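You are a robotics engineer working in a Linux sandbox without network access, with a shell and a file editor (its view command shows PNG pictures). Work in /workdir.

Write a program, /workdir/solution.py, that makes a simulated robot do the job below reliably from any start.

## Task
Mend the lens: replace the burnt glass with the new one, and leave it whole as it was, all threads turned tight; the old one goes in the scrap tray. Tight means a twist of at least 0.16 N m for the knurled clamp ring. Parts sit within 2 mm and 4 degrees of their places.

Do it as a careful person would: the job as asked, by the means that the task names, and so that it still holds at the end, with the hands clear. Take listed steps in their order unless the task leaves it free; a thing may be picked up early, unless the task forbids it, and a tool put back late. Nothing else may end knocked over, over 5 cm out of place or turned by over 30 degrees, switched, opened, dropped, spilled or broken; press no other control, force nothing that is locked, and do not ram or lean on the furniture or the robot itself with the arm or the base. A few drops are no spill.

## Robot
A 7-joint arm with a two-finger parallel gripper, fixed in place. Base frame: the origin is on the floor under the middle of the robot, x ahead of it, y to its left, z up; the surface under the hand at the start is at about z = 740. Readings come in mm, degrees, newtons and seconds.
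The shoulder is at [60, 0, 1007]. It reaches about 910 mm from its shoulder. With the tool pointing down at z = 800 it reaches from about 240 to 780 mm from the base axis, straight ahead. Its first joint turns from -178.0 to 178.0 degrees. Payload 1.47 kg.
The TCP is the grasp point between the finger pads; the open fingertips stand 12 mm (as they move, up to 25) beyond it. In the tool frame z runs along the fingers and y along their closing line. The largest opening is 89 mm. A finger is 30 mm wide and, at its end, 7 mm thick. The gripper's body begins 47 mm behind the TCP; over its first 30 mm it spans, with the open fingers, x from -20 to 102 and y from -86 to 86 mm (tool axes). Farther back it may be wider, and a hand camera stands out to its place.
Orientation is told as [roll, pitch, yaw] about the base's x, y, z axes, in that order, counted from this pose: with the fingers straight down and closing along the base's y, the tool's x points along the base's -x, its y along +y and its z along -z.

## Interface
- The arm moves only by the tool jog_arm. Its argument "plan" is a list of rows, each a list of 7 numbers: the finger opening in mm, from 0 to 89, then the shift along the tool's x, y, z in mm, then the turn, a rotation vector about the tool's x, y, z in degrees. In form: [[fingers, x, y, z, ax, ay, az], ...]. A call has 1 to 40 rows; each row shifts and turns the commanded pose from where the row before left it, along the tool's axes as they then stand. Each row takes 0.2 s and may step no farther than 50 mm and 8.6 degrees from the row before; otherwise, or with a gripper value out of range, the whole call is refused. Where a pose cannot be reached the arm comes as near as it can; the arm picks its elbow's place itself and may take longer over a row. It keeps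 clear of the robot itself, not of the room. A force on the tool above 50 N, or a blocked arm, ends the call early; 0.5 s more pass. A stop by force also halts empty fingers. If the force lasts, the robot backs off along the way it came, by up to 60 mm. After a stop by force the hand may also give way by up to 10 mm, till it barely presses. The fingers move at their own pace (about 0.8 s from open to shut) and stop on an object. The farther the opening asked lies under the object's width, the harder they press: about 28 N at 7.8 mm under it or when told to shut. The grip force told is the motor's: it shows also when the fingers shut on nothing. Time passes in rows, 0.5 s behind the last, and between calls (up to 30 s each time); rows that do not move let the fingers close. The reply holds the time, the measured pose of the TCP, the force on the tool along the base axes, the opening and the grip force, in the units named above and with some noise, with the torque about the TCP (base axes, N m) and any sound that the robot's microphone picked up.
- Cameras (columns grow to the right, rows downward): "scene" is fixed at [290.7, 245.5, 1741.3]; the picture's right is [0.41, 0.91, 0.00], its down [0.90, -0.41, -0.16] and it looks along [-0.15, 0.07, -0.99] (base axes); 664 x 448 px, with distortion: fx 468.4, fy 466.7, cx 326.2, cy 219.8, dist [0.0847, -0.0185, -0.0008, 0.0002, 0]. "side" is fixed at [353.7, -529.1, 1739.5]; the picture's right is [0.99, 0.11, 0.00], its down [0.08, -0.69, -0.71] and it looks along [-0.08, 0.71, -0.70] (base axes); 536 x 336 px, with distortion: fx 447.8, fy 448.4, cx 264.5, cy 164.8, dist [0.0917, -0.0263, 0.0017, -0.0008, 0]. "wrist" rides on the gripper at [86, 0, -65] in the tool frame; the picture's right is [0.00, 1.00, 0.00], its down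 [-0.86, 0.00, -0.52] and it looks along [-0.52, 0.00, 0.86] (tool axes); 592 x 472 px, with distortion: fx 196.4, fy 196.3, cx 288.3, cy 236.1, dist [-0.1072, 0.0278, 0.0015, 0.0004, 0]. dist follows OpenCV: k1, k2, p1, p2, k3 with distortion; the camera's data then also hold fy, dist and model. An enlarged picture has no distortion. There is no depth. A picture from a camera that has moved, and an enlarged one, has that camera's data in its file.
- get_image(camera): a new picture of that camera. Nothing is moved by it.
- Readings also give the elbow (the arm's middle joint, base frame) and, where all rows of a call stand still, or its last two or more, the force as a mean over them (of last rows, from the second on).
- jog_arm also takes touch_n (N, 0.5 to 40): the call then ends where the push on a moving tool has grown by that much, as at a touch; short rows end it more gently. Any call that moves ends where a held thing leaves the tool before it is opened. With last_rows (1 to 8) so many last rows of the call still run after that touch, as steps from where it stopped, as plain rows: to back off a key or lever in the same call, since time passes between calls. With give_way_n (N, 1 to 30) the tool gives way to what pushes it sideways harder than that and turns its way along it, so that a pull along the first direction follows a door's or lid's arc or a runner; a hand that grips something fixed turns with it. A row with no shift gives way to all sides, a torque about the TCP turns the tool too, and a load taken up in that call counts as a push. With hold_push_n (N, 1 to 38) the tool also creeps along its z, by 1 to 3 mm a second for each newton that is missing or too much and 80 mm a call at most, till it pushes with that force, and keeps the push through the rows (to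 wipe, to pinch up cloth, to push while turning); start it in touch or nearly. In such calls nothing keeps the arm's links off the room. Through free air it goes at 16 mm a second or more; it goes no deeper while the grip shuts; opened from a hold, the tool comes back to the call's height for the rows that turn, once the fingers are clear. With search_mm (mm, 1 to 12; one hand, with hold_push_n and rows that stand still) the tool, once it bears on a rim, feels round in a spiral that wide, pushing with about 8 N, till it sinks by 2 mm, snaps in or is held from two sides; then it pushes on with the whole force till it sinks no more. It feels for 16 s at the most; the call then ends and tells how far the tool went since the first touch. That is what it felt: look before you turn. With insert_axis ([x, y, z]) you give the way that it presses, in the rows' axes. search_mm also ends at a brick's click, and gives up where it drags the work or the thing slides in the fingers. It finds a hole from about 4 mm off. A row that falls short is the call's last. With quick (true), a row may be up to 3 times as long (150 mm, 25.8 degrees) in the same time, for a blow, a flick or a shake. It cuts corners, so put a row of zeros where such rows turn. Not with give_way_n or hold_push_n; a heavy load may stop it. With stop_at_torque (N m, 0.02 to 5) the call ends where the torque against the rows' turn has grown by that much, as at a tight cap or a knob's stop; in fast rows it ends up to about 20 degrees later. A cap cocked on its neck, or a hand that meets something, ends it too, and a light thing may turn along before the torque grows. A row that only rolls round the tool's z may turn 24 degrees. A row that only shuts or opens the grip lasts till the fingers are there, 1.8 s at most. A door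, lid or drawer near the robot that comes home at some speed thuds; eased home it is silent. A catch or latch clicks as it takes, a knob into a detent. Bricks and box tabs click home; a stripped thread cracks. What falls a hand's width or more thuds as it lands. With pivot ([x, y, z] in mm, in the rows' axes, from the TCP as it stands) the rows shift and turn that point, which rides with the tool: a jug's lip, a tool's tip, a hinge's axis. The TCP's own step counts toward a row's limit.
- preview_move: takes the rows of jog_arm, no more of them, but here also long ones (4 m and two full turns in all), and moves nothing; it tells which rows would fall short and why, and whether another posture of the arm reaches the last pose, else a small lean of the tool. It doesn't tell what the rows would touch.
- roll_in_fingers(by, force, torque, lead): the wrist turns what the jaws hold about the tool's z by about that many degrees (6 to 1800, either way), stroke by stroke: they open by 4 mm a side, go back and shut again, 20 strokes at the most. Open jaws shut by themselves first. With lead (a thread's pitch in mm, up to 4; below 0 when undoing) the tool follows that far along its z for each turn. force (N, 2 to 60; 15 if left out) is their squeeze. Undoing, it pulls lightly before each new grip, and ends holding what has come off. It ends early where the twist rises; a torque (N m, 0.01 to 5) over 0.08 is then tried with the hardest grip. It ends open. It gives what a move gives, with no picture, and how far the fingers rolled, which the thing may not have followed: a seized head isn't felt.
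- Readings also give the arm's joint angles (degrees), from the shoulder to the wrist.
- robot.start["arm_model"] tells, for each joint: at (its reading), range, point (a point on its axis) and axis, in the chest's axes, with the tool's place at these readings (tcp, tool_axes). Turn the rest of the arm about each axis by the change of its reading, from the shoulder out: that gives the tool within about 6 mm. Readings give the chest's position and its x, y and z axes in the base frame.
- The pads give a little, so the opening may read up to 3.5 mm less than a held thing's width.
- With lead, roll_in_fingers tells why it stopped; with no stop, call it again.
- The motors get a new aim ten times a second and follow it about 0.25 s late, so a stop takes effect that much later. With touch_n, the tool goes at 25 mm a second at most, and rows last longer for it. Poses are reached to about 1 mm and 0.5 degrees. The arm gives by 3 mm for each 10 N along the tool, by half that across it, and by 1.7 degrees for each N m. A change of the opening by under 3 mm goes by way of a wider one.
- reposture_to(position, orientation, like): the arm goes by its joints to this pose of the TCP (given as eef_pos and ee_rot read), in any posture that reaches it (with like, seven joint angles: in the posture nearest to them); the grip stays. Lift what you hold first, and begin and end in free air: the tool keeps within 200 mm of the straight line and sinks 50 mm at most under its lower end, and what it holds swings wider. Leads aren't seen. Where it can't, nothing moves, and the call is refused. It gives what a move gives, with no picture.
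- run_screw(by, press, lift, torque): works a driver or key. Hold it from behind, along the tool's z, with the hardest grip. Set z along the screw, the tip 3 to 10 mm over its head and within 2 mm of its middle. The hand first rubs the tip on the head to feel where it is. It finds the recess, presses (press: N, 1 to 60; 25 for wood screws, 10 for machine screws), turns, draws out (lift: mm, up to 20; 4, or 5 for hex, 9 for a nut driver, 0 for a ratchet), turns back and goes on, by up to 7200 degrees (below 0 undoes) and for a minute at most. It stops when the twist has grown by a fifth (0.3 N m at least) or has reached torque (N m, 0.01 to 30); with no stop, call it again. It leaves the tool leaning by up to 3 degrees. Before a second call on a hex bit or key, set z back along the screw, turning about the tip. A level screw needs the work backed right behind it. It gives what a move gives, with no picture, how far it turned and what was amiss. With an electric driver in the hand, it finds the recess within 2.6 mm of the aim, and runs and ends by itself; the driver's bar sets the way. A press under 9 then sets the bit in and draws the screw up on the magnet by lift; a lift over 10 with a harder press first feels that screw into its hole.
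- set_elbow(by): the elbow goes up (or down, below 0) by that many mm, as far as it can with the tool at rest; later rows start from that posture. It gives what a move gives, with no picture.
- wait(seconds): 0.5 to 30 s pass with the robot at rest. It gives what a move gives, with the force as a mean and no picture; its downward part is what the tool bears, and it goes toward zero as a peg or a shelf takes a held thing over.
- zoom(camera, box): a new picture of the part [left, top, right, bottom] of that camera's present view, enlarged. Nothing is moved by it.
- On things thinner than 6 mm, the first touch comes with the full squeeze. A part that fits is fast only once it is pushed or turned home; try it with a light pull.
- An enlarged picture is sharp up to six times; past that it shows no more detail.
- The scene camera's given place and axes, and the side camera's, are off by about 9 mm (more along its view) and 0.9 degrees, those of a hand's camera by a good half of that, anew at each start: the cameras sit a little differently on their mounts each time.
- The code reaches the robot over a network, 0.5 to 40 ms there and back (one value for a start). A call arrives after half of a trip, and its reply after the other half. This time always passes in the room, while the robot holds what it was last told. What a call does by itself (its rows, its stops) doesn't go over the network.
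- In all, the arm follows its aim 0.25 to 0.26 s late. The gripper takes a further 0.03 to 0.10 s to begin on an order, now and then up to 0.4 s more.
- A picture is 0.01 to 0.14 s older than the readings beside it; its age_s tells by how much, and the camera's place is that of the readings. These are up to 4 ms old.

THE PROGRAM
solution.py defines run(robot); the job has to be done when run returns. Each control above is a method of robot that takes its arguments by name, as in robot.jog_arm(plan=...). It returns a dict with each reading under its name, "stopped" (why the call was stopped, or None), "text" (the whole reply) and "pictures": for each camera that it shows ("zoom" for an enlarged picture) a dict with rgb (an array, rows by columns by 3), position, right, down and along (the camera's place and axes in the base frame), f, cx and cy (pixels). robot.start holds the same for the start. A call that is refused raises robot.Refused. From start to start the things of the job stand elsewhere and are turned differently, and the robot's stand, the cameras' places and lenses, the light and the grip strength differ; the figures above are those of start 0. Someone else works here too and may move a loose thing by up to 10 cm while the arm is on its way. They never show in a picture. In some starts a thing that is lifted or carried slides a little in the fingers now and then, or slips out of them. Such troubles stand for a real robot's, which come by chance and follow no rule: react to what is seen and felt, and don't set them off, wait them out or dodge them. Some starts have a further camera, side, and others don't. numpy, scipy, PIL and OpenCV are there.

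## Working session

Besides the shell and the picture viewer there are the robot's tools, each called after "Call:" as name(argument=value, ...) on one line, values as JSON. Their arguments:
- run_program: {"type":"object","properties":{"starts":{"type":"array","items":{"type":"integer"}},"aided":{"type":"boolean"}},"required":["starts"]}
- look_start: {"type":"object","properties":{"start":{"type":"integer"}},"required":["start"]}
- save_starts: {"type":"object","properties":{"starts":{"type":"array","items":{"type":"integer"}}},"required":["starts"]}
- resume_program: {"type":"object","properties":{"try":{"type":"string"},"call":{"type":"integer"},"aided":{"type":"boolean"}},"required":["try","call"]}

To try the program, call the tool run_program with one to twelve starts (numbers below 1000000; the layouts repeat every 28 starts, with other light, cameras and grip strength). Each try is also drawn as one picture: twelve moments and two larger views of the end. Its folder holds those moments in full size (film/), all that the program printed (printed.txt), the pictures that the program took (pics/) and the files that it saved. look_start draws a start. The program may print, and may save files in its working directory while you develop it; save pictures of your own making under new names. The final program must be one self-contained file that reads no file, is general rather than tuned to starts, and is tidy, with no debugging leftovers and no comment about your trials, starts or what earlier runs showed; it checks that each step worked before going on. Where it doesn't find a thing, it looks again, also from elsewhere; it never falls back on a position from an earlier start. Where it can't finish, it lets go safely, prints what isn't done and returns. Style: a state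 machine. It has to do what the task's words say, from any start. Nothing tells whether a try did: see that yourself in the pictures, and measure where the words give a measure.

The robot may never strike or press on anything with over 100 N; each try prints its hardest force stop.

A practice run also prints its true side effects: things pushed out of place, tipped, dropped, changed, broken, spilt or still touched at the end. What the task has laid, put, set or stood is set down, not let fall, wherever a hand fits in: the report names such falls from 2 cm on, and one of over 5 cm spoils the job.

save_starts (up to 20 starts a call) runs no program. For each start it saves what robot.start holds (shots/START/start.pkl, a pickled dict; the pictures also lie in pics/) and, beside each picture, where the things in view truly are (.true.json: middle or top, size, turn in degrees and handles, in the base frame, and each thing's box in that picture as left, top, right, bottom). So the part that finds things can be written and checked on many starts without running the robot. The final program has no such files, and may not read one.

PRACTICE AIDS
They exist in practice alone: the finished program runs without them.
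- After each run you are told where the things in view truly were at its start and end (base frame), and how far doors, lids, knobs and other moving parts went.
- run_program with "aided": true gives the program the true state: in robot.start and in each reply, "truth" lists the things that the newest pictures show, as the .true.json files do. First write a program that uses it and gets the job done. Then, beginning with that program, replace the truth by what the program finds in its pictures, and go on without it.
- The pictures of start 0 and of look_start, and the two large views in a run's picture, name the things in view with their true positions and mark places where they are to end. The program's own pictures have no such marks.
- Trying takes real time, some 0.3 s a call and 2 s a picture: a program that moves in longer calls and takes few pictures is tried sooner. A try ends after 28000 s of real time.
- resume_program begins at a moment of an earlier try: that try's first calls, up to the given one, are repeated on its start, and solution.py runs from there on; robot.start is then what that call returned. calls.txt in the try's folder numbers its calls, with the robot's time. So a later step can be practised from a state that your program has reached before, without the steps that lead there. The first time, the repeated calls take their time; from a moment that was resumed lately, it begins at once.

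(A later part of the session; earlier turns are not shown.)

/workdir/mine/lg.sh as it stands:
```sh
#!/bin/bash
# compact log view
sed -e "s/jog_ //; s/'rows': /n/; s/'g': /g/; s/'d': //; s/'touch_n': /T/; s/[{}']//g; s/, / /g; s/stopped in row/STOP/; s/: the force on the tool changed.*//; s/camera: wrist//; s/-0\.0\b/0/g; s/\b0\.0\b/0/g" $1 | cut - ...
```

```bash
cd /workdir; for s in 209 210 211 212; do echo == $s; mine/lg.sh runs/039_start$s/log.txt 150 | awk '/INJECT false hold clamp/{p=1;n=0} p{print; n++} /STATE screw_on/{ if(p) p=0}' | grep -v "FIT\|BENCH" ; done
```

```text
== 209
    INJECT false hold clamp ring 4.5
STATE insert clamp ring LENS cpu 29
  223 n2 g0.0 [-0.2 0.7 18.5 0 0.3 0] t401.1 p[258.6 441.8 865.6] r[0.2 1.3 18.0] F[-0.3 0.6 -1.1] Mz0.01 w59.1 g27.6 j7 -129.7 
      TRUTH knurled clamp ring [258.0 441.0 868.0] -> [258.0 442.0 849.0] tilt 1 yaw -99.0
  224 T4.0 n31 g0.0 [-0.7 -0.1 30.5 0 0 0] t407.3 p[258.7 442.0 840.6] r[0.1 1.1 17.9] F[2.2 0.7 0.2] Mz-0.03 w59.1 g27.9 j7 -128.5 STOP 28
      TRUTH knurled clamp ring [258.0 442.0 849.0] -> [258.0 442.0 824.0] tilt 0 yaw -100.0
  225 hold_push_n: 8.0 search_mm: 2.5 n3 g0.0 [0 0 0 0 0 0] t424.4 p[258.1 441.8 839.0] r[-0.3 1.4 15.6] F[1.98 -1.01 6.94] Mz0.04 w59.1 g27.2 j7 -125
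  226 n3 g0.0 [0 0 -1.0 0 0 0] t425.5 p[258.1 441.8 839.0] r[-0.3 1.4 16.4] F[4.84 3.54 2.54] Mz-0.01 w59.1 g26.9 j7 -126.4 
  227 T7.0 n9 g0.0 [0.2 0 -8.0 0 0 0] t427.6 p[258.1 441.8 839.0] r[-0.3 1.4 16.5] F[3.6 3.1 -1.2] Mz0.01 w59.1 g26.5 j7 -126.5 STOP 8
  228 n1 g0.0 [0 0 0 0 0 0] t428.3 p[258.1 441.8 839.0] r[-0.3 1.3 16.4] F[5.16 5.83 -2.55] Mz0.04 w59.1 g27.2 j7 -126.3 
STATE unscrew clamp ring LENS cpu 29
  229 n2 g74.0 [0 0 0 0 0 0] t429.9 p[258.1 441.8 839.0] r[-0.3 1.3 16.5] F[0.57 -0.04 0.14] Mz0.0 w74.1 g0.1 j7 -126.3 
  230 n33 g74.0 [0 0 0.5 -3.2 -0.6 255.7] t437.0 p[256.0 438.7 839.8] r[0.6 0.1 120.9] F[0.6 -0.4 -0.2] Mz0.0 w74.1 g0.1 j7 123.4 
  231 n1 g74.0 [-1.5 -3.5 1.3 0.6 -0.1 0.1] t437.9 p[258.6 441.8 838.0] r[0.1 0.2 121.0] F[-0.1 0.5 -0.8] Mz-0.02 w74.1 g0.0 j7 123.7 
  232 n4 g0.0 [0 0 0 0 0 0] t439.8 p[258.2 441.8 838.0] r[0 0 121.0] F[0.08 -0.03 0.2] Mz0.0 w59.7 g27.7 j7 123.5 
  233 n5 g0.0 [0 0 0 0 0 -10.0] t442.1 p[258.8 441.3 838.3] r[0.1 0.1 129.8] F[2.3 -3.7 0.8] Mz-0.41 w59.7 g27.3 j7 114.9 
  234 n36 g0.0 [-0.2 0 -1.1 0.4 0.4 -245.9] t449.9 p[258.1 442.1 839.6] r[0 0 15.8] F[0.7 0.7 -1.6] Mz-0.45 w59.7 g27.9 j7 -124.0 
  235 T7.0 n9 g0.0 [0 0 -8.0 0 0 0] t453.0 p[258.9 442.0 846.6] r[0.1 -0.1 16.6] F[0.2 -0.4 -0.8] Mz0.01 w59.7 g27.5 j7 -125.3 
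      TRUTH knurled clamp ring [258.0 442.0 824.0] -> [259.0 442.0 831.0] tilt 0 yaw -96.0
STATE carry clamp ring LENS cpu 29
  236 n7 g0.0 [0.7 0 -37.2 0.1 0.1 0] t454.9 p[257.5 442.7 884.6] r[0.1 -0.1 16.6] F[0.37 -0.02 -0.09] Mz-0.02 w59.7 g26.7 j7 -126.9 
      TRUTH knurled clamp ring [259.0 442.0 831.0] -> [257.0 443.0 868.0] tilt 0 yaw -96.0
  237 zoom  box: [176 203 401 383]
  238 n4 g0.0 [-0.4 -0.9 0.7 0 0.5 0] t456.6 p[258.7 441.1 883.2] r[0.1 0.4 16.6] F[-0.1 1.1 -1.0] Mz0.0 w59.7 g27.4 j7 -127.5 
      TRUTH knurled clamp ring [257.0 443.0 868.0] -> [258.0 441.0 867.0] tilt 0 yaw -96.0
    HOLD [ 0.02 -0.15  0.04] [ 0.007  0.002 -1.   ] target [258.2 441.8 839.9]
STATE insert clamp ring LENS cpu 30
  239 n2 g0.0 [0.2 0.9 17.8 0 0 0] t457.8 p[256.6 441.5 864.7] r[0.1 0.4 16.6] F[0.3 -0.4 -0.3] Mz0.03 w59.7 g27.5 j7 -126.4 
      TRUTH knurled clamp ring [258.0 441.0 867.0] -> [256.0 442.0 849.0] tilt 0 yaw -96.0
  240 n1 g0.0 [-1.6 0 -0.8 0 0 0] t458.5 p[258.8 443.0 865.8] r[0.1 0.4 16.6] F[-0.1 -0.5 -1.0] Mz0.01 w59.7 g27.7 j7 -126.5 
      TRUTH knurled clamp ring [256.0 442.0 849.0] -> [258.0 443.0 850.0] tilt 0 yaw -96.0
  241 n1 g0.0 [0.9 -0.8 0.4 0 0 0] t459.2 p[258.0 441.8 865.6] r[0.1 0.4 16.6] F[-0.8 0.1 -0.5] Mz-0.02 w59.7 g27.5 j7 -126.5 
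  242 T4.0 n31 g0.0 [-0.2 -0.1 30.5 0 0 0] t465.1 p[258.2 441.9 839.8] r[0.1 0.4 16.6] F[0.7 0.6 0.5] Mz0.01 w59.7 g27.2 j7 -125.1 STOP 27
      TRUTH knurled clamp ring [258.0 442.0 850.0] -> [258.0 442.0 824.0] tilt 0 yaw -96.0
STATE screw_on clamp ring LENS cpu 30
== 210
    INJECT false hold clamp ring 4.5
STATE insert clamp ring LENS cpu 37
  246 n2 g0.0 [0.2 -0.1 18.6 -0.1 -0.2 0] t467.2 p[329.6 512.6 865.6] r[0 0.4 12.7] F[0.1 -0.5 -0.7] Mz-0.02 w58.9 g24.3 j7 -119.2 
      TRUTH knurled clamp ring [329.0 513.0 868.0] -> [329.0 513.0 850.0] tilt 1 yaw 156.0
  247 n1 g0.0 [0.6 0 0.2 -0.1 -0.2 0] t467.9 p[329.4 512.6 865.8] r[0 0.4 12.7] F[-0.5 -0.3 -0.4] Mz-0.02 w58.9 g23.8 j7 -119.2 
  248 T4.0 n31 g0.0 [-0.2 0 30.5 0 0 0] t473.9 p[328.9 512.8 840.1] r[0 0.4 12.7] F[0.7 0.6 -0.4] Mz0.02 w58.9 g23.9 j7 -118.2 STOP 27
      TRUTH knurled clamp ring [329.0 512.0 850.0] -> [329.0 513.0 824.0] tilt 0 yaw 157.0
  249 hold_push_n: 8.0 search_mm: 2.5 n3 g0.0 [0 0 0 0 0 0] t480.3 p[328.8 512.4 839.5] r[0.5 -0.5 12.1] F[0.24 -1.64 7.01] Mz-0.03 w58.3 g23.2 j7 -11
  250 n3 g0.0 [0 0 -1.0 0 0 0] t481.4 p[328.8 512.4 839.5] r[0.5 -0.5 12.1] F[0.6 0.98 -2.1] Mz0.0 w58.3 g23.1 j7 -117.1 
  251 T7.0 n9 g0.0 [-0.1 0.1 -8.0 0 0 0] t483.7 p[328.6 512.2 848.5] r[0.5 -0.5 12.1] F[-0.4 0 -1.2] Mz-0.01 w58.3 g22.9 j7 -117.4 
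      TRUTH knurled clamp ring [329.0 513.0 824.0] -> [329.0 512.0 833.0] tilt 0 yaw 158.0
STATE carry clamp ring LENS cpu 37
  252 n7 g0.0 [-0.8 0.5 -35.4 0.4 0.7 0] t485.7 p[329.0 512.7 884.1] r[-0.2 0.1 12.0] F[-0.23 0 -0.39] Mz-0.01 w58.3 g23.1 j7 -118.7 
      TRUTH knurled clamp ring [329.0 512.0 833.0] -> [329.0 513.0 868.0] tilt 1 yaw 158.0
  253 zoom  box: [188 207 414 387]
  254 n4 g0.0 [0.3 -0.2 0.4 -0.7 -0.1 0] t487.4 p[329.0 512.7 883.7] r[0.6 -0.1 12.1] F[0.2 -0.6 -0.7] Mz0.01 w58.3 g22.8 j7 -118.9 
    HOLD [-0.17  0.05 -0.4 ] [-0.001  0.009 -1.   ] target [328.9 512.5 840.1]
STATE insert clamp ring LENS cpu 37
  255 n2 g0.0 [0.3 -0.4 18.5 0.1 0.1 0] t488.4 p[328.4 511.4 864.3] r[0.6 -0.1 12.1] F[-0.1 0.2 -0.2] Mz-0.02 w58.3 g22.9 j7 -118.2 
      TRUTH knurled clamp ring [329.0 513.0 868.0] -> [328.0 512.0 849.0] tilt 0 yaw 158.0
  256 n1 g0.0 [-0.6 0.9 -0.9 0.1 0.1 0] t489.1 p[328.9 512.9 865.7] r[0.6 -0.1 12.1] F[-0.2 -0.4 0.6] Mz0.01 w58.3 g23.2 j7 -118.2 
  257 n1 g0.0 [0.2 -0.5 0.5 0.1 0.1 0] t489.8 p[328.8 512.4 865.7] r[0.8 0.2 12.1] F[0.2 -0.1 0.5] Mz0.01 w58.3 g23.2 j7 -118.5 
  258 T4.0 n31 g0.0 [-0.1 -0.4 30.5 0 0 0] t496.3 p[329.0 512.4 839.6] r[0.7 0.4 12.1] F[0.7 0 0.9] Mz0.03 w58.3 g23.3 j7 -117.6 STOP 30
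      TRUTH knurled clamp ring [328.0 513.0 850.0] -> [329.0 513.0 824.0] tilt 0 yaw 158.0
STATE screw_on clamp ring LENS cpu 37
== 211
    INJECT false hold clamp ring 4.5
STATE insert clamp ring LENS cpu 28
  194 n2 g0.0 [-0.4 0.1 18.2 -0.1 -0.1 0] t373.9 p[259.1 513.2 865.7] r[-0.2 0.7 21.2] F[0 0.3 -0.1] Mz0.0 w59.7 g23.7 j7 -126.8 
      TRUTH knurled clamp ring [258.0 513.0 868.0] -> [259.0 513.0 850.0] tilt 1 yaw -114.0
  195 n1 g0.0 [1.4 -0.2 0.6 -0.1 0 0] t374.7 p[257.2 513.0 865.0] r[-0.2 0.8 21.2] F[0.4 -0.9 0] Mz-0.03 w59.7 g23.3 j7 -126.6 
      TRUTH knurled clamp ring [259.0 513.0 850.0] -> [257.0 513.0 849.0] tilt 1 yaw -114.0
  196 n1 g0.0 [-0.4 -0.7 -0.1 -0.1 -0.1 0] t375.4 p[258.0 511.9 865.0] r[-0.2 0.8 21.2] F[0 0.1 -0.1] Mz-0.04 w59.7 g24.0 j7 -126.7 
  197 n1 g0.0 [-0.1 0.6 -0.1 -0.1 -0.1 0] t376.1 p[258.0 511.9 866.1] r[0.3 0.5 21.2] F[-0.1 0.3 0] Mz-0.01 w59.7 g23.9 j7 -126.8 
  198 n1 g0.0 [-0.1 0.6 1.0 0.4 0.2 0] t376.9 p[258.3 512.8 863.9] r[-0.2 0.8 21.2] F[-0.2 0.1 -1.4] Mz0.03 w59.7 g23.6 j7 -126.6 
      TRUTH knurled clamp ring [258.0 512.0 850.0] -> [258.0 513.0 848.0] tilt 1 yaw -114.0
  199 n1 g0.0 [0.5 -0.1 -1.2 -0.1 -0.1 0] t377.6 p[258.1 512.8 865.0] r[-0.2 0.8 21.2] F[-0.5 0.7 0] Mz0.03 w59.7 g23.5 j7 -126.6 
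  200 T4.0 n31 g0.0 [-0.4 0.1 30.5 0 0 0] t383.5 p[258.0 512.6 839.5] r[-0.2 0.7 21.2] F[0.8 -0.4 0.1] Mz-0.05 w59.7 g23.7 j7 -125.8 STOP 27
      TRUTH knurled clamp ring [258.0 513.0 849.0] -> [258.0 513.0 824.0] tilt 0 yaw -114.0
  201 hold_push_n: 8.0 search_mm: 2.5 n3 g0.0 [0 0 0 0 0 0] t400.7 p[257.7 512.6 838.5] r[-0.3 0.4 20.0] F[-0.35 -0.66 7.36] Mz0.01 w59.7 g24.5 j7 -12
  202 n3 g0.0 [0 0 -1.0 0 0 0] t401.8 p[257.7 512.5 838.5] r[-0.3 0.4 20.8] F[-2.36 2.71 2.98] Mz-0.03 w59.7 g23.3 j7 -124.5 
  203 T7.0 n9 g0.0 [0.1 0 -8.0 0 0 0] t403.8 p[257.8 512.4 838.5] r[-0.4 0.5 20.8] F[-0.3 -0.3 -0.1] Mz0.02 w59.7 g24.1 j7 -124.5 STOP 7
  204 n1 g0.0 [0.1 0.1 0 0 0 0] t404.5 p[257.7 512.4 838.5] r[-0.3 0.5 20.8] F[0 0 -0.3] Mz0.01 w59.7 g23.8 j7 -124.5 
STATE unscrew clamp ring LENS cpu 28
  205 n2 g74.0 [0 0 0 0 0 0] t405.7 p[257.6 512.5 838.5] r[-0.3 0.5 20.8] F[0.01 -0.12 0.16] Mz0.0 w74.2 g0.1 j7 -124.5 
  206 n33 g74.0 [0.1 0.1 -0.8 -1.4 0.2 256.9] t412.8 p[257.1 512.7 838.6] r[-0.1 0 123.5] F[-0.8 0.7 0.1] Mz0.02 w74.2 g0.0 j7 117.6 
  207 n1 g74.0 [0.6 -0.7 -0.7 -0.1 0 -0.4] t413.5 p[259.3 512.6 839.6] r[-0.2 0 124.2] F[0.3 -0.7 -0.2] Mz0.01 w74.2 g0.0 j7 116.8 
  208 n1 g74.0 [-0.7 1.1 0.3 -0.2 0 0.3] t414.2 p[257.5 512.4 838.9] r[0.3 0 123.8] F[0.5 -0.5 -0.4] Mz0.01 w74.2 g0.0 j7 117.1 
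  209 n1 g74.0 [0.1 -0.5 -0.4 0.3 0 -0.1] t415.0 p[258.4 512.2 839.1] r[0.3 0 123.9] F[0.4 0.5 0.3] Mz0.0 w74.2 g0.1 j7 116.9 
  210 n4 g0.0 [0 0 0 0 0 0] t416.7 p[257.8 512.4 838.9] r[-0.2 0.2 123.9] F[0.12 0.19 -0.12] Mz0.0 w58.7 g23.7 j7 117.4 
  211 n5 g0.0 [0.1 0 0 0 0 -10.0] t418.2 p[257.7 512.4 838.9] r[-0.2 0.2 133.9] F[-0.4 -0.2 0.9] Mz-0.02 w58.7 g23.5 j7 108.2 
  212 n35 g0.0 [1.2 -0.2 -1.1 0.9 -0.9 -245.0] t425.8 p[257.6 512.5 839.6] r[0 0.3 18.9] F[3.2 0 -0.2] Mz0.01 w58.7 g23.9 j7 -122.2 
  213 T7.0 n9 g0.0 [0 0 -8.0 0 0 0] t428.1 p[256.7 513.1 848.0] r[0 0.4 18.9] F[-0.3 -0.9 0] Mz-0.02 w58.7 g23.7 j7 -122.4 
      TRUTH knurled clamp ring [258.0 513.0 824.0] -> [257.0 513.0 833.0] tilt 0 yaw 140.0
STATE carry clamp ring LENS cpu 28
  214 n7 g0.0 [-0.8 -0.6 -36.0 0.2 -0.2 0] t430.0 p[258.9 512.3 883.8] r[-0.3 0.1 18.9] F[0.14 -0.04 -0.43] Mz0.02 w58.7 g23.9 j7 -123.2 
      TRUTH knurled clamp ring [257.0 513.0 833.0] -> [259.0 512.0 869.0] tilt 0 yaw 140.0
  215 zoom  box: [178 211 395 383]
  216 n4 g0.0 [0.9 0.6 0.4 0.1 0.9 0] t431.6 p[257.2 512.4 883.6] r[-0.4 1.0 18.8] F[-0.5 0 -0.5] Mz-0.03 w58.7 g23.6 j7 -123.6 
      TRUTH knurled clamp ring [259.0 512.0 869.0] -> [257.0 512.0 868.0] tilt 1 yaw 140.0
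    HOLD [-0.14 -0.07 -0.63] [ 0.018 -0.006 -1.   ] target [258.  512.6 840. ]
STATE insert clamp ring LENS cpu 28
  217 n2 g0.0 [-1.0 0.1 18.7 0 0 0] t432.6 p[258.3 512.9 864.3] r[-0.4 1.0 18.8] F[0.9 0 -1.0] Mz0.0 w58.7 g23.7 j7 -124.0 
      TRUTH knurled clamp ring [257.0 512.0 868.0] -> [258.0 512.0 849.0] tilt 1 yaw 140.0
  218 n1 g0.0 [0.5 -0.1 -0.6 0 0 0] t433.3 p[258.2 512.6 865.1] r[-0.4 1.0 18.9] F[0.2 0.2 -0.8] Mz0.03 w58.7 g23.4 j7 -124.0 
  219 T4.0 n31 g0.0 [-0.5 0.2 30.5 0 0 0] t439.4 p[258.1 512.7 839.0] r[-0.4 0.9 18.8] F[1.0 0.7 0.5] Mz0.01 w58.7 g23.4 j7 -123.1 STOP 28
      TRUTH knurled clamp ring [258.0 512.0 850.0] -> [258.0 513.0 824.0] tilt 0 yaw 141.0
STATE screw_on clamp ring LENS cpu 28
== 212
    INJECT false hold clamp ring 4.5
STATE insert clamp ring LENS cpu 34
  267 n2 g0.0 [0.5 -0.1 19.2 -0.1 -0.1 0] t495.7 p[328.1 441.6 865.5] r[0.1 0.4 12.3] F[0.2 0.4 -0.5] Mz0.03 w59.8 g27.9 j7 -126.8 
      TRUTH knurled clamp ring [329.0 442.0 868.0] -> [328.0 442.0 848.0] tilt 0 yaw -142.0
  268 n1 g0.0 [-0.2 0.1 -1.0 -0.1 -0.1 0] t496.4 p[329.0 442.0 866.7] r[0.8 0.1 12.3] F[0.1 0.2 -0.4] Mz0.02 w59.8 g28.0 j7 -127.2 
      TRUTH knurled clamp ring [328.0 442.0 848.0] -> [329.0 442.0 850.0] tilt 0 yaw -142.0
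  269 n1 g0.0 [0.7 -0.1 0.2 0.6 0.2 0] t497.2 p[328.5 441.5 866.3] r[0.1 0.4 12.3] F[0.9 0.2 0] Mz0.01 w59.8 g28.3 j7 -126.9 
  270 T4.0 n31 g0.0 [-0.2 -0.1 30.5 0 0 0] t503.0 p[328.8 441.9 841.0] r[0.2 0.4 12.3] F[-0.2 0.1 -0.2] Mz-0.03 w59.8 g28.2 j7 -125.7 STOP 26
      TRUTH knurled clamp ring [328.0 441.0 849.0] -> [329.0 442.0 824.0] tilt 0 yaw -142.0
  271 hold_push_n: 8.0 search_mm: 2.5 n3 g0.0 [0 0 0 0 0 0] t520.1 p[328.5 441.7 839.5] r[-0.2 -0.3 10.4] F[-0.43 -0.7 7.02] Mz0.05 w59.1 g27.5 j7 -12
  272 n3 g0.0 [0 0 -1.0 0 0 0] t521.3 p[328.5 441.7 839.5] r[-0.2 -0.2 10.4] F[-0.09 1.33 5.84] Mz0.03 w59.1 g27.7 j7 -122.5 
  273 T7.0 n9 g0.0 [0 0 -8.0 0 0 0] t523.1 p[328.5 441.7 839.5] r[-0.2 -0.2 10.4] F[1.2 3.6 -0.8] Mz-0.09 w59.1 g27.8 j7 -122.5 STOP 6
  274 n1 g0.0 [0 0 0 0 0 0] t523.8 p[328.5 441.7 839.5] r[-0.2 -0.2 10.4] F[2.7 5.1 -1.66] Mz0.05 w59.1 g27.2 j7 -122.5 
STATE unscrew clamp ring LENS cpu 34
  275 n2 g74.0 [0 0 0 0 0 0] t525.4 p[328.5 441.7 839.5] r[-0.2 -0.2 10.4] F[-0.18 0.13 0.22] Mz-0.02 w73.4 g0.2 j7 -122.5 
  276 n33 g74.0 [0.1 0 0.6 0.2 0.6 256.7] t532.6 p[327.4 439.3 838.5] r[0.3 -0.1 113.6] F[0.5 -0.2 0.2] Mz0.0 w73.4 g0.1 j7 121.9 
  277 n1 g74.0 [-1.9 -2.2 -0.4 0.3 0.1 -0.1] t533.3 p[329.2 442.3 838.8] r[0.3 -0.1 113.8] F[0.1 -0.1 0.2] Mz0.02 w73.4 g0.2 j7 121.8 
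  278 n1 g74.0 [0.1 0.7 -0.1 0.3 0.1 0.1] t534.2 p[327.5 442.1 839.3] r[-0.3 0.3 113.8] F[-1.4 0.7 0] Mz0.05 w73.4 g0.0 j7 122.8 
  279 n1 g74.0 [0.6 -1.0 0.4 -0.3 -0.3 0.1] t534.9 p[328.9 441.5 839.3] r[-0.2 -0.1 113.8] F[-0.3 0.5 0.3] Mz-0.01 w73.4 g0.0 j7 122.1 
  280 n4 g0.0 [0 0 0 0 0 0] t536.7 p[329.0 441.4 839.5] r[-0.2 -0.1 113.8] F[0.02 0.12 0.1] Mz-0.02 w58.7 g28.0 j7 122.1 
  281 n5 g0.0 [0 -0.1 0 0 0 -10.0] t538.2 p[329.5 440.9 839.7] r[0.1 -0.1 122.3] F[-2.5 -1.8 2.9] Mz-0.66 w59.2 g27.9 j7 113.6 
  282 n36 g0.0 [-0.6 -2.6 -1.1 -0.4 0.4 -246.3] t546.0 p[329.2 442.0 839.1] r[0.1 -0.1 8.4] F[0.4 -2.5 0] Mz-0.84 w58.9 g27.5 j7 -120.3 
  283 T7.0 n9 g0.0 [0 0 -8.0 0 0 0] t548.3 p[328.9 442.9 847.6] r[0.2 -0.2 9.7] F[0 -0.3 0] Mz-0.02 w58.9 g27.5 j7 -121.9 
      TRUTH knurled clamp ring [329.0 442.0 824.0] -> [328.0 443.0 832.0] tilt 0 yaw -139.0
STATE carry clamp ring LENS cpu 34
  284 n7 g0.0 [0.9 -0.9 -37.4 0.4 0.1 0] t550.3 p[328.1 442.0 883.6] r[-0.4 0 9.7] F[0.23 -0.19 -0.57] Mz0.02 w58.9 g27.8 j7 -123.3 
      TRUTH knurled clamp ring [328.0 443.0 832.0] -> [327.0 442.0 868.0] tilt 1 yaw -139.0
  285 zoom  box: [180 207 386 371]
  286 n4 g0.0 [-0.8 -0.3 0.3 -0.6 0 0] t551.9 p[328.4 441.1 884.4] r[0.2 -0.3 9.7] F[-0.8 -0.1 -0.8] Mz-0.02 w58.9 g27.1 j7 -123.8 
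    HOLD [ 0.31  0.09 -0.68] [ 0.001  0.003 -1.   ] target [328.7 441.9 840. ]
STATE insert clamp ring LENS cpu 34
  287 n2 g0.0 [-0.6 0.6 19.6 0 0.3 0] t552.9 p[328.2 441.3 864.9] r[0.1 0.1 9.7] F[-0.7 -0.3 -0.8] Mz0.02 w58.9 g27.8 j7 -123.1 
      TRUTH knurled clamp ring [328.0 441.0 869.0] -> [328.0 441.0 849.0] tilt 0 yaw -139.0
  288 n1 g0.0 [-0.9 0.5 0.1 -0.1 -0.1 0] t553.6 p[329.0 441.6 864.8] r[0.1 0.1 9.7] F[1.0 -0.3 -1.4] Mz0.02 w58.9 g27.6 j7 -123.0 
  289 T4.0 n31 g0.0 [-0.1 -0.1 30.5 0 0 0] t559.3 p[329.5 442.9 841.7] r[0.1 0.1 9.7] F[0.7 0.1 -0.8] Mz0.0 w58.9 g27.3 j7 -121.7 STOP 26
      TRUTH knurled clamp ring [329.0 442.0 849.0] -> [329.0 443.0 826.0] tilt 0 yaw -139.0
  290 hold_push_n: 8.0 search_mm: 2.5 n3 g0.0 [0 0 0 0 0 0] t576.4 p[329.7 442.0 838.4] r[-0.2 -0.2 6.9] F[0.35 -0.97 6.9] Mz-0.06 w58.3 g27.2 j7 -118
      TRUTH knurled clamp ring [329.0 443.0 826.0] -> [329.0 442.0 824.0] tilt 0 yaw -140.0
STATE screw_on clamp ring LENS cpu 35
```

```bash
cd /workdir; for s in 210 212; do echo == $s; mine/lg.sh runs/039_start$s/log.txt 170 | awk '/INJECT false hold new/{p=1;n=0} p{print; n++} n>32{p=0}' | grep -v "BENCH" ; done
```

```text
== 210
    INJECT false hold new glass 4.5
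STATE insert new glass LENS cpu 22
  137 n2 g0.0 [-0.8 0 13.7 0.1 0 0] t266.8 p[329.1 512.6 844.0] r[-0.1 0.1 -107.7] F[0 0.8 -0.1] Mz0.04 w46.0 g23.6 j7 -9.0 
      TRUTH new glass [329.0 513.0 835.0] -> [329.0 512.0 821.0] tilt 1 yaw 120.0
  138 n1 g0.0 [0.6 0 0 0.1 0 0] t267.5 p[329.3 513.7 844.0] r[-0.1 0.1 -107.7] F[-0.1 -0.9 0.1] Mz-0.01 w46.0 g23.7 j7 -9.0 
  139 n1 g0.0 [-0.5 0.1 0 0.1 0 0] t268.3 p[329.3 513.6 844.0] r[-0.1 0.1 -107.7] F[-0.7 0.4 -0.8] Mz-0.02 w46.0 g23.5 j7 -9.0 
  140 T4.0 n13 g0.0 [0 0 12.5 0 0 0] t271.2 p[329.3 513.5 836.5] r[-0.6 0.1 -107.7] F[-0.1 -1.0 -0.2] Mz0.02 w46.0 g23.6 j7 -9.3 STOP 12
      TRUTH new glass [329.0 513.0 821.0] -> [329.0 513.0 814.0] tilt 1 yaw 120.0
  141 hold_push_n: 8.0 search_mm: 2.5 n3 g0.0 [0 0 0 0 0 0] t288.4 p[329.1 514.3 835.7] r[0 1.2 -111.0] F[2.05 -1.45 7.2] Mz0.06 w45.1 g23.5 j7 -5.2 the tool went since t
  142 n3 g0.0 [0 0 -1.0 0 0 0] t289.5 p[328.8 514.4 835.7] r[0.1 1.2 -109.8] F[5.14 6.83 3.26] Mz-0.04 w45.1 g22.2 j7 -6.2 
  143 T7.0 n9 g0.0 [0.2 0 -8.0 0 0 0] t291.8 p[328.3 512.6 839.8] r[0.1 0.9 -109.8] F[5.6 5.2 -1.4] Mz0.01 w45.1 g22.5 j7 -6.2 
      TRUTH new glass [328.0 512.0 814.0] -> [328.0 512.0 818.0] tilt 11 yaw 126.0
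STATE carry new glass LENS cpu 22
  144 n5 g0.0 [1.1 0.7 -17.7 0.3 -0.8 0] t293.4 p[325.8 511.5 856.9] r[-0.5 -0.6 -109.6] F[0.23 0.09 -0.18] Mz0.01 w45.1 g22.9 j7 -6.6 
      TRUTH new glass [328.0 512.0 818.0] -> [325.0 510.0 835.0] tilt 12 yaw 126.0
  145 zoom  box: [208 215 393 363]
    FIT new glass top [324.7  508.86 842.22] tilt 11.8 sup 0.75 like True dguess [-0.6 -1.8  0.8] cpu 0.2 err [ 0.1  0.3 -0.1] ttilt 12
    HOLD [-2.7  -0.02 14.71] [-0.215  0.001 -0.977] target None
STATE carry new glass ASIDE cpu 22
  146 n4 g0.0 [0 0 0 0 0 0] t295.1 p[325.8 511.5 856.9] r[-0.5 -0.6 -109.6] F[-0.13 -0.17 -0.31] Mz0.0 w45.1 g22.3 j7 -6.6 
  147 get_image 
  148 n16 g0.0 [-109.1 -39.8 46.7 -0.8 -12.0 -45.0] t300.2 p[286.1 397.7 810.6] r[0.3 -12.7 -64.6] F[0.6 -0.6 -0.7] Mz0.01 w45.1 g23.2 j7 -39.0 
      TRUTH new glass [325.0 510.0 835.0] -> [289.0 392.0 789.0] tilt 0 yaw 171.0
  149 zoom  box: [208 216 394 365]
    FIT new glass top [288.62 392.54 796.87] tilt 0.5 sup 0.75 like True dguess [-0.   0.1  0. ] cpu 0.8 err [-0.3  0.5  0.4] ttilt 0
    HOLD [-2.590e+00 -1.000e-02  1.466e+01] [-0.212  0.003 -0.977] target [288.9 392.5 755.1]
STATE set_down new glass ASIDE cpu 24
  150 n1 g0.0 [-0.3 0.3 0.1 0.1 0.5 0] t301.8 p[286.1 397.6 810.5] r[0.1 -12.0 -64.5] F[0 -1.0 0] Mz0.03 w45.1 g23.1 j7 -39.8 
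  151 T4.0 n13 g0.0 [7.5 0.2 35.9 -0.1 -0.2 0.1] t304.9 p[286.8 397.8 774.0] r[0.5 -12.2 -64.7] F[-0.3 -0.5 -0.9] Mz0.03 w45.1 g23.1 j7 -37.0 
      TRUTH new glass [289.0 393.0 789.0] -> [289.0 393.0 753.0] tilt 0 yaw 171.0
  152 T3.0 n19 g0.0 [3.8 -0.2 17.6 0 0 0] t307.0 p[287.2 397.5 768.7] r[0.5 -12.2 -64.7] F[0.4 -0.2 0] Mz0.0 w45.1 g22.6 j7 -36.7 STOP 8
== 212
    INJECT false hold new glass 4.5
STATE insert new glass LENS cpu 23
  138 n2 g0.0 [0.3 -0.4 14.1 -0.3 -0.1 0] t271.6 p[327.9 442.0 843.4] r[-0.2 0.5 -68.4] F[0.4 0.3 -0.9] Mz-0.01 w45.9 g27.7 j7 -50.2 
      TRUTH new glass [329.0 442.0 835.0] -> [328.0 442.0 821.0] tilt 0 yaw -114.0
  139 n1 g0.0 [-0.6 0.7 0.1 0.1 -0.1 0] t272.3 p[329.0 441.6 843.0] r[-0.2 0.5 -68.4] F[0.9 0.3 -0.2] Mz0.01 w45.9 g27.4 j7 -50.3 
  140 T4.0 n13 g0.0 [-0.1 0 12.5 0 0 0] t275.0 p[329.5 441.4 835.7] r[-0.2 0.5 -68.4] F[-0.1 0.2 -1.0] Mz0.0 w45.9 g27.3 j7 -50.2 STOP 11
      TRUTH new glass [329.0 442.0 821.0] -> [329.0 442.0 814.0] tilt 0 yaw -114.0
  141 hold_push_n: 8.0 search_mm: 2.5 n3 g0.0 [0 0 0 0 0 0] t292.1 p[329.4 440.9 835.5] r[-0.2 0.5 -65.0] F[-1.06 0.47 7.45] Mz-0.11 w45.9 g27.6 j7 -53.0 the tool went si
  142 n3 g0.0 [0 0 -1.0 0 0 0] t293.3 p[329.7 441.0 835.6] r[-0.3 0.7 -65.7] F[-5.22 7.24 4.5] Mz-0.03 w45.9 g28.1 j7 -52.6 
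  143 T7.0 n9 g0.0 [0.1 0 -8.0 0 0 0] t295.6 p[330.6 438.8 840.6] r[-0.6 0.6 -65.9] F[-3.5 6.2 0.3] Mz-0.03 w45.9 g28.6 j7 -53.0 
      TRUTH new glass [329.0 441.0 814.0] -> [330.0 440.0 819.0] tilt 13 yaw -112.0
STATE carry new glass LENS cpu 23
  144 n5 g0.0 [3.6 -0.6 -16.1 -0.3 -0.2 0] t297.2 p[332.8 438.4 857.7] r[-0.1 -0.3 -66.3] F[-0.07 -0.14 -0.37] Mz0.01 w45.9 g27.5 j7 -51.9 
      TRUTH new glass [330.0 440.0 819.0] -> [332.0 440.0 836.0] tilt 17 yaw -113.0
  145 zoom  box: [197 213 370 351]
    FIT new glass top [333.   438.02 843.09] tilt 17.1 sup 0.78 like True dguess [ 0.2 -0.4  0.1] cpu 0.3 err [ 0.1  0.  -0.1] ttilt 17
    HOLD [-0.35  0.05 14.61] [-0.298  0.002 -0.954] target None
STATE carry new glass ASIDE cpu 23
  146 n4 g0.0 [0 0 0 0 0 0] t299.0 p[332.7 438.4 857.7] r[-0.1 -0.3 -66.3] F[0.05 -0.16 -0.14] Mz0.03 w45.9 g27.5 j7 -51.9 
  147 get_image 
  148 n16 g0.0 [-22.0 -126.1 46.9 -0.2 -17.1 0] t308.8 p[225.9 366.1 810.3] r[-0.2 -17.2 -66.3] F[-0.7 0.1 -1.0] Mz-0.01 w45.9 g27.5 j7 -29.2 
      TRUTH new glass [332.0 440.0 836.0] -> [228.0 362.0 789.0] tilt 0 yaw -112.0
  149 zoom  box: [196 211 370 350]
    FIT new glass top [227.78 361.85 796.4 ] tilt 0.4 sup 0.82 like True dguess [ 0.  0. -0.] cpu 0.3 err [-0.3 -0.1 -0.1] ttilt 0
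    HOLD [-0.33  0.07 14.65] [-0.299  0.002 -0.954] target [228.7 361.9 759. ]
STATE set_down new glass ASIDE cpu 29
  150 n1 g0.0 [-0.2 0.7 0.1 -0.3 -0.2 0] t309.8 p[227.2 365.4 810.0] r[0.3 -17.1 -66.5] F[-0.6 -0.8 -0.7] Mz0.02 w45.9 g27.8 j7 -28.9 
  151 T4.0 n11 g0.0 [10.4 -0.3 30.4 0.1 -0.3 -0.1] t312.6 p[226.2 366.0 777.7] r[0.4 -17.7 -66.5] F[-0.3 0.3 -0.3] Mz-0.02 w45.9 g27.2 j7 -25.5 
      TRUTH new glass [229.0 361.0 789.0] -> [228.0 362.0 756.0] tilt 1 yaw -112.0
  152 T3.0 n19 g0.0 [5.5 -0.1 17.1 0 0 0] t315.9 p[226.6 367.1 768.9] r[0.4 -17.7 -66.4] F[-0.4 0.2 0] Mz-0.01 w45.9 g27.2 j7 -24.8 STOP 14
      TRUTH new glass [228.0 362.0 756.0] -> [229.0 363.0 748.0] tilt 0 yaw -112.0
```

```bash
cd /workdir; for s in 209 211 212; do echo == $s; mine/lg.sh runs/039_start$s/log.txt 150 | awk '/STATE unscrew/{c++; if(c==1)p=1} p{print} /STATE carry/{p=0}' | grep -v "FIT\|BENCH\| n1 g74\| n2 g74" ; done; echo; cat runs/03[128]_start*/log.txt | grep -c "STATE unscrew"
```

```text
== 209
STATE unscrew clamp ring ASIDE cpu 12
  36 n5 g0.0 [0 0 0 -0.1 0.1 -10.0] t65.3 p[258.2 442.0 835.2] r[0.3 -0.3 139.9] F[-1.5 -0.1 -0.4] Mz-0.3 w59.2 g27.6 j7 98.7 
  37 n34 g0.0 [-0.7 0.6 -1.0 -1.2 1.2 -235.9] t72.6 p[258.0 441.8 836.0] r[0.4 -0.2 16.6] F[-1.0 -0.5 0.3] Mz0.02 w59.2 g28.0 j7 -130.3 
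  38 T7.0 n9 g0.0 [0 0.1 -8.0 0 0 0] t74.2 p[258.0 441.8 836.0] r[0.4 -0.2 16.5] F[-0.4 -0.8 -1.6] Mz0.03 w59.2 g27.4 j7 -130.2 STOP 5
  39 n1 g0.0 [0 0 0 0 0 0] t74.9 p[258.0 441.8 836.0] r[0.4 -0.2 16.5] F[-0.74 -0.39 -0.46] Mz0.04 w59.2 g27.5 j7 -130.1 
  41 n33 g74.0 [0 0.1 -0.1 1.1 -0.6 255.7] t83.2 p[258.4 442.3 835.7] r[0 -0.1 120.6] F[-0.7 -0.1 -0.3] Mz-0.02 w73.4 g0.0 j7 117.7 
  46 n4 g0.0 [0 0 0 0 0 0] t87.9 p[258.6 441.3 837.0] r[-0.1 -0.1 120.7] F[0.28 0.25 0.08] Mz-0.01 w58.6 g27.5 j7 117.8 
  47 n5 g0.0 [0 -0.1 0 0 0 -10.0] t89.4 p[258.7 441.3 837.0] r[-0.1 -0.1 130.8] F[2.6 1.2 1.8] Mz-0.06 w58.6 g27.3 j7 108.1 
  48 n35 g0.0 [-0.7 -2.7 -1.1 -0.4 -0.4 -244.9] t97.0 p[257.2 441.6 837.9] r[0 -0.1 15.8] F[1.2 0.1 3.0] Mz-0.06 w58.6 g27.5 j7 -129.1 
  49 T7.0 n9 g0.0 [0 0 -8.0 0 0 0] t99.0 p[257.2 441.6 837.9] r[0 -0.1 15.8] F[2.3 1.2 -0.3] Mz0.0 w58.6 g27.8 j7 -129.1 STOP 7
  50 n1 g0.0 [0 0 0 0 0 0] t99.7 p[257.1 441.6 837.9] r[0 -0.1 15.7] F[2.72 1.47 -0.14] Mz0.02 w58.6 g27.6 j7 -129.0 
  52 n32 g74.0 [0.3 0.6 1.1 0.2 0.1 254.9] t108.0 p[258.7 442.3 838.1] r[0 0.2 121.2] F[-0.2 -0.3 0.2] Mz-0.01 w73.9 g0.0 j7 118.1 
  54 n4 g0.0 [0 0 0 0 0 0] t110.5 p[258.0 441.9 837.0] r[0 -0.2 120.8] F[-0.36 -0.04 0.18] Mz0.0 w59.4 g27.5 j7 118.2 
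  55 n5 g0.0 [0 0 0 0 0 -10.0] t112.0 p[258.0 441.9 837.0] r[0 -0.2 130.6] F[-0.2 1.5 0.1] Mz0.0 w59.4 g27.3 j7 108.7 
  56 n36 g0.0 [0.4 0.8 -1.1 -0.9 0 -245.3] t119.8 p[258.1 441.9 838.0] r[0 -0.2 16.0] F[-2.6 -1.5 4.8] Mz-0.02 w59.4 g27.9 j7 -128.9 
  57 T7.0 n9 g0.0 [0 0 -8.0 0 0 0] t121.7 p[258.0 441.9 838.0] r[0 -0.2 15.8] F[-1.7 1.1 -0.4] Mz0.03 w59.4 g27.4 j7 -128.7 STOP 7
  58 n1 g0.0 [-0.1 0 0 0 0 0] t122.4 p[258.0 441.9 838.0] r[0 -0.2 15.8] F[-1.1 0.5 -0.4] Mz0.04 w59.4 g27.2 j7 -128.7 
  60 n32 g74.0 [0.3 -0.1 0 0.4 0.2 255.0] t130.5 p[257.7 441.0 838.7] r[0.1 -0.1 120.9] F[0 0.3 0.1] Mz-0.01 w73.5 g0.1 j7 118.8 
  65 n4 g0.0 [0 0 0 0 0 0] t135.2 p[258.5 441.1 837.8] r[0.2 0 120.5] F[-1.52 -2.53 1.38] Mz-0.02 w59.3 g27.3 j7 119.1 
  66 n5 g0.0 [0 -0.1 0 0 0 -10.0] t136.7 p[258.6 441.2 837.8] r[0.2 0 130.6] F[-0.2 -2.1 0.5] Mz-0.03 w59.3 g27.3 j7 109.5 
  67 n36 g0.0 [0.1 -3.2 -1.1 0 0.9 -245.2] t144.5 p[257.2 441.6 839.0] r[0.1 -0.1 15.8] F[-0.7 -5.7 5.3] Mz-0.02 w59.3 g27.8 j7 -128.4 
  68 T7.0 n9 g0.0 [0 0 -8.0 0 0 0] t146.4 p[257.2 441.6 839.0] r[0.1 -0.1 15.6] F[-0.2 -3.9 -0.6] Mz0.0 w59.3 g27.3 j7 -128.2 STOP 7
  69 n1 g0.0 [0 0 0 0 0 0] t147.1 p[257.2 441.6 839.0] r[0.1 -0.1 15.6] F[0.56 -4.98 -1.14] Mz0.06 w59.3 g27.6 j7 -128.2 
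  71 n32 g74.0 [0.2 0.3 -0.3 0.3 -0.1 254.9] t156.1 p[256.6 443.2 839.0] r[-0.1 -0.2 120.8] F[-0.5 0.3 -0.5] Mz0.02 w73.5 g0.0 j7 119.5 
  76 n4 g0.0 [0 0 0 0 0 0] t160.8 p[258.3 441.8 840.1] r[0 -0.2 120.9] F[-0.35 -1.62 0.71] Mz-0.01 w58.9 g27.7 j7 119.2 
  77 n5 g0.0 [0 0 0 0 0 -10.0] t162.3 p[258.3 441.9 840.2] r[0 -0.2 130.7] F[0.2 -0.1 0.3] Mz-0.01 w58.9 g27.3 j7 109.7 
  78 n36 g0.0 [-0.5 -0.2 -1.1 -0.9 0 -245.1] t170.0 p[258.1 441.8 840.4] r[0 -0.2 16.2] F[0.2 -0.2 1.3] Mz0.01 w58.9 g28.1 j7 -128.1 
  79 T7.0 n9 g0.0 [0 0 -8.0 0 0 0] t172.4 p[258.3 441.2 848.7] r[0 -0.2 16.1] F[-0.5 -0.2 -1.0] Mz-0.01 w58.9 g28.0 j7 -128.2 
      TRUTH knurled clamp ring [258.0 442.0 824.0] -> [259.0 441.0 832.0] tilt 0 yaw 141.0
STATE carry clamp ring ASIDE cpu 12
== 211
STATE unscrew clamp ring ASIDE cpu 13
  36 n5 g0.0 [0 0 0 0 0 -10.0] t65.2 p[258.1 512.6 836.1] r[-0.1 0 142.9] F[-0.6 2.6 -0.2] Mz-0.26 w59.8 g23.3 j7 88.9 
  37 n34 g0.0 [-0.3 -0.2 -1.0 0 -0.4 -236.0] t72.6 p[258.0 512.6 837.1] r[-0.1 0 19.5] F[-0.5 -0.5 2.2] Mz-0.02 w59.8 g23.4 j7 -130.3 
  38 T7.0 n9 g0.0 [0 0 -8.0 0 0 0] t74.4 p[258.0 512.6 837.1] r[-0.1 0 19.5] F[-0.8 1.0 -0.1] Mz0.01 w59.8 g23.7 j7 -130.2 STOP 7
  39 n1 g0.0 [0 0 0 0 0 0] t75.2 p[258.1 512.6 837.1] r[-0.1 0 19.5] F[-1.0 0.26 0.19] Mz0.01 w59.8 g23.5 j7 -130.2 
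  41 n32 g74.0 [0.1 -0.3 0.9 -0.1 0.2 255.6] t83.2 p[258.4 511.7 837.4] r[0.2 -0.1 123.7] F[0 -0.8 0.2] Mz0.0 w74.0 g0.1 j7 107.8 
  43 n4 g0.0 [0 0 0 0 0 0] t85.7 p[257.8 513.0 836.5] r[0.2 0.2 123.9] F[-0.08 0.15 0.09] Mz-0.03 w58.7 g23.8 j7 107.9 
  44 n5 g0.0 [0 0.1 0 0 0 -10.0] t87.2 p[257.8 513.0 836.5] r[0.2 0.2 134.0] F[-3.1 0.1 0.8] Mz-0.05 w58.7 g22.9 j7 98.9 
  45 n35 g0.0 [-0.1 2.0 -1.1 0.9 0.9 -244.9] t94.7 p[258.4 512.8 837.5] r[0.1 0.2 19.3] F[-3.5 -0.4 2.7] Mz-0.04 w58.7 g23.1 j7 -130.1 
  46 T7.0 n9 g0.0 [0 0 -8.0 0 0 0] t96.7 p[258.4 512.8 837.5] r[0.1 0.3 19.5] F[-3.0 -0.6 0.1] Mz-0.04 w58.7 g23.6 j7 -130.2 STOP 7
  47 n1 g0.0 [0 0 0 0 0 0] t97.4 p[258.4 512.7 837.5] r[0.1 0.2 19.2] F[-2.17 0.33 0] Mz0.02 w58.7 g22.9 j7 -130.0 
  49 n32 g74.0 [-0.1 -0.7 0.4 0.2 -1.0 255.2] t105.9 p[257.0 511.7 837.3] r[0 0.1 123.5] F[0.2 0.2 -0.4] Mz0.03 w74.1 g0.0 j7 108.9 
  52 n4 g0.0 [0 0 0 0 0 0] t109.0 p[258.2 512.7 837.7] r[0.1 0 124.2] F[0.05 0.05 0.19] Mz0.0 w59.2 g24.1 j7 108.3 
  53 n5 g0.0 [0 0 0 0 0 -10.0] t110.6 p[258.2 512.7 837.8] r[0.1 0 134.1] F[0.2 -0.5 -0.8] Mz-0.1 w59.2 g24.4 j7 99.3 
  54 n35 g0.0 [-0.9 0 -1.1 0 0.4 -244.8] t118.1 p[258.2 512.7 838.7] r[0.2 0 18.8] F[-3.7 -3.7 3.5] Mz-0.03 w59.2 g23.7 j7 -129.0 
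  55 T7.0 n9 g0.0 [0 0 -8.0 0 0 0] t120.0 p[258.2 512.7 838.7] r[0.2 0 18.6] F[-0.5 -1.4 0.1] Mz0.04 w59.2 g23.3 j7 -128.8 STOP 7
  56 n1 g0.0 [0 0 0 0 0 0] t120.7 p[258.2 512.7 838.7] r[0.2 0 18.6] F[-1.71 -3.67 0.11] Mz0.03 w59.2 g23.9 j7 -128.8 
  58 n32 g74.0 [-0.1 -0.1 0.3 0.3 -0.7 254.7] t129.2 p[259.3 513.4 838.7] r[-0.1 0.1 124.1] F[-1.0 -0.8 -0.8] Mz-0.04 w73.6 g0.0 j7 108.8 
  62 n4 g0.0 [0 0 0 0 0 0] t133.2 p[258.0 512.8 839.0] r[0.1 0 124.3] F[-1.8 -2.32 1.02] Mz-0.02 w59.7 g23.9 j7 108.7 
  63 n5 g0.0 [0 0 0 0 0 -10.0] t134.8 p[257.9 512.9 838.9] r[0.1 0 134.1] F[-2.8 -1.3 3.0] Mz-0.05 w59.7 g23.5 j7 99.8 
  64 n35 g0.0 [-0.4 0.8 -1.1 0 0.4 -244.8] t142.3 p[258.4 512.6 839.7] r[0.1 0 18.9] F[-1.1 0.3 3.3] Mz-0.04 w59.7 g24.0 j7 -128.1 
  65 T7.0 n9 g0.0 [0 0 -8.0 0 0 0] t144.2 p[258.4 512.6 839.7] r[0.1 0 18.8] F[0 0.3 -0.6] Mz0.03 w59.7 g23.8 j7 -128.0 STOP 7
  66 n1 g0.0 [0 0 0 0 0 0] t145.0 p[258.4 512.6 839.7] r[0.1 0 18.8] F[-0.22 0.23 -0.08] Mz0.03 w59.7 g23.8 j7 -128.0 
  68 n32 g74.0 [-0.1 -0.5 0.8 0.1 -0.2 254.9] t153.0 p[258.0 512.0 839.3] r[0.2 -0.2 123.5] F[-0.6 -0.4 0.9] Mz0.01 w74.2 g0.1 j7 111.1 
  71 n4 g0.0 [0 0 0 0 0 0] t156.2 p[258.2 512.5 838.7] r[-0.3 0.1 124.1] F[0.09 -0.04 -0.09] Mz-0.04 w59.0 g23.6 j7 111.0 
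  72 n5 g0.0 [0 0 0 0 -0.1 -10.0] t157.7 p[258.2 512.5 838.8] r[-0.2 0 133.9] F[0.2 -1.2 0.4] Mz-0.01 w59.0 g23.5 j7 102.0 
  73 n35 g0.0 [-0.4 -0.7 -1.1 0 -0.9 -244.9] t165.3 p[258.4 512.4 839.1] r[-0.4 0 19.0] F[-0.5 -0.3 0.3] Mz0.01 w59.0 g23.6 j7 -127.5 
  74 T7.0 n9 g0.0 [0 -0.1 -8.0 0 0 0] t167.6 p[258.9 512.2 847.1] r[-0.4 0 18.9] F[0.5 -0.3 -0.7] Mz-0.02 w59.0 g23.9 j7 -127.5 
      TRUTH knurled clamp ring [258.0 512.0 824.0] -> [259.0 512.0 832.0] tilt 0 yaw 140.0
STATE carry clamp ring ASIDE cpu 13
== 212
STATE unscrew clamp ring ASIDE cpu 12
  35 n5 g0.0 [0 0 0 0 0 -10.0] t62.9 p[328.8 441.8 835.8] r[0.1 0 132.5] F[-2.5 -1.1 1.2] Mz-0.24 w58.3 g28.0 j7 97.4 
  36 n34 g0.0 [-0.1 -1.1 -1.1 0 0.4 -236.2] t70.2 p[328.9 442.0 836.8] r[0 0.1 9.6] F[-2.1 -2.6 3.3] Mz-0.01 w58.3 g27.7 j7 -128.1 
  37 T7.0 n9 g0.0 [0 0 -8.0 0 0 0] t72.1 p[328.9 442.0 836.9] r[0 0.1 9.4] F[-2.2 -2.1 -1.0] Mz0.03 w58.3 g27.2 j7 -127.9 STOP 7
  38 n1 g0.0 [0 0 0.1 0 0 0] t72.9 p[328.9 442.0 836.9] r[0 0.1 9.4] F[-2.9 -2.9 -0.3] Mz0.02 w58.3 g27.6 j7 -127.9 
  40 n32 g74.0 [-0.1 -0.1 0.2 -0.2 -0.1 255.7] t81.6 p[329.4 442.0 836.2] r[-0.4 -0.2 113.3] F[0.5 -0.3 0] Mz0.0 w73.8 g0.2 j7 116.2 
  44 n4 g0.0 [0 0 0 0 0 0] t85.6 p[328.7 441.8 836.4] r[-0.4 0.3 113.4] F[0.33 0.3 -0.13] Mz0.0 w59.6 g27.9 j7 116.7 
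  45 n5 g0.0 [0 0 0 0.1 -0.1 -10.0] t87.1 p[328.8 441.8 836.4] r[-0.4 0.3 123.5] F[0 0 0.5] Mz-0.01 w59.6 g28.2 j7 107.3 
  46 n36 g0.0 [0 -0.6 -1.1 1.3 -1.7 -245.2] t94.9 p[328.7 441.9 837.5] r[-0.4 0.4 8.9] F[-2.4 2.3 3.8] Mz-0.01 w59.6 g27.7 j7 -126.7 
  47 T7.0 n9 g0.0 [0.1 -0.1 -8.0 0 0 0] t96.7 p[328.7 441.9 837.5] r[-0.4 0.4 9.0] F[-0.1 1.7 0.6] Mz0.04 w59.6 g27.7 j7 -126.8 STOP 6
  48 n1 g0.0 [0 0 0 0 0 0] t97.4 p[328.7 441.9 837.5] r[-0.4 0.4 9.0] F[-0.7 2.02 -0.13] Mz-0.01 w59.6 g27.4 j7 -126.7 
  50 n32 g74.0 [0.2 -0.3 -0.1 -1.3 0.5 254.8] t105.5 p[329.6 441.1 837.3] r[0.1 -0.1 113.8] F[-0.4 -0.6 -0.3] Mz0.01 w73.7 g0.1 j7 116.5 
  54 n4 g0.0 [0 0 0 0 0 0] t109.6 p[328.7 442.2 837.5] r[0 0.4 113.4] F[-0.18 0.01 0.31] Mz0.0 w59.3 g27.6 j7 117.6 
  55 n5 g0.0 [0 0 0 0.1 0 -10.0] t111.2 p[328.7 442.2 837.6] r[0 0.4 123.3] F[0.9 -0.3 0.6] Mz0.02 w59.3 g27.3 j7 108.4 
  56 n36 g0.0 [-0.6 1.0 -1.1 1.7 0 -245.4] t118.9 p[329.0 442.0 838.6] r[0 0.4 9.2] F[-0.2 -3.9 4.6] Mz-0.09 w59.3 g27.6 j7 -126.8 
  57 T7.0 n9 g0.0 [0.1 0 -8.0 0 0 0] t120.8 p[329.0 442.0 838.6] r[0 0.4 9.1] F[1.2 -1.3 -0.6] Mz0.04 w59.3 g27.7 j7 -126.7 STOP 7
  58 n1 g0.0 [0 0 0 0 0 0] t121.6 p[329.0 442.0 838.6] r[0 0.4 9.1] F[0.66 -1.69 -0.08] Mz0.06 w59.3 g27.5 j7 -126.6 
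  60 n32 g74.0 [-0.2 0.2 -0.1 -0.9 -0.4 255.4] t129.7 p[327.8 442.5 838.7] r[-0.2 -0.2 113.5] F[0.6 0.7 0.2] Mz-0.02 w73.8 g0.0 j7 118.0 
  66 n4 g0.0 [0 0 0 0 0 0] t135.2 p[328.8 442.1 838.8] r[-0.2 0.2 113.3] F[1.74 1.33 0] Mz0.03 w58.6 g27.3 j7 118.3 
  67 n5 g0.0 [0 0 0 0 0 -10.0] t136.7 p[328.8 442.1 838.8] r[-0.2 0.1 123.4] F[2.7 1.5 0.4] Mz-0.02 w58.6 g27.6 j7 108.8 
  68 n36 g0.0 [-0.8 0.5 -1.1 0.4 -0.9 -245.3] t144.5 p[329.1 442.2 839.6] r[-0.3 0.2 8.5] F[2.8 -0.8 0.7] Mz-0.01 w58.6 g27.8 j7 -125.4 
  69 T7.0 n9 g0.0 [0 0 -8.0 0 0 0] t146.1 p[329.1 442.2 839.6] r[-0.3 0.2 8.6] F[1.3 0.7 0.2] Mz0.03 w58.6 g27.6 j7 -125.4 STOP 5
  70 n1 g0.0 [0 0 0 0 0 0] t146.8 p[329.1 442.1 839.6] r[-0.3 0.2 8.5] F[2.5 1.44 -0.5] Mz0.01 w58.6 g27.7 j7 -125.3 
  72 n32 g74.0 [0.2 0.1 0.4 -0.7 0.5 254.8] t155.1 p[327.8 441.6 840.4] r[0 -0.4 113.6] F[0.4 0.3 -0.2] Mz0.0 w74.1 g0.1 j7 117.8 
  74 n4 g0.0 [0 0 0 0 0 0] t157.6 p[328.4 442.4 839.4] r[0 0.2 113.7] F[0.19 0.05 0.26] Mz-0.02 w59.5 g27.6 j7 118.1 
  75 n5 g0.0 [0 0.1 0 0 0 -10.0] t159.1 p[328.3 442.4 839.4] r[0 0.2 123.9] F[0.1 0.4 -0.2] Mz-0.05 w59.5 g27.5 j7 108.6 
  76 n35 g0.0 [0.3 2.3 -1.1 0.9 0 -244.9] t166.7 p[329.9 442.0 839.5] r[0 0.2 8.9] F[-0.6 1.2 -0.1] Mz0.02 w59.5 g27.6 j7 -125.9 
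  77 T7.0 n9 g0.0 [0 0 -8.0 0 0 0] t169.0 p[330.3 441.4 846.6] r[0 0.2 8.8] F[-0.1 -1.0 -0.7] Mz0.03 w59.5 g27.7 j7 -126.1 
      TRUTH knurled clamp ring [329.0 442.0 824.0] -> [330.0 441.0 831.0] tilt 0 yaw 142.0
STATE carry clamp ring ASIDE cpu 12

27
```

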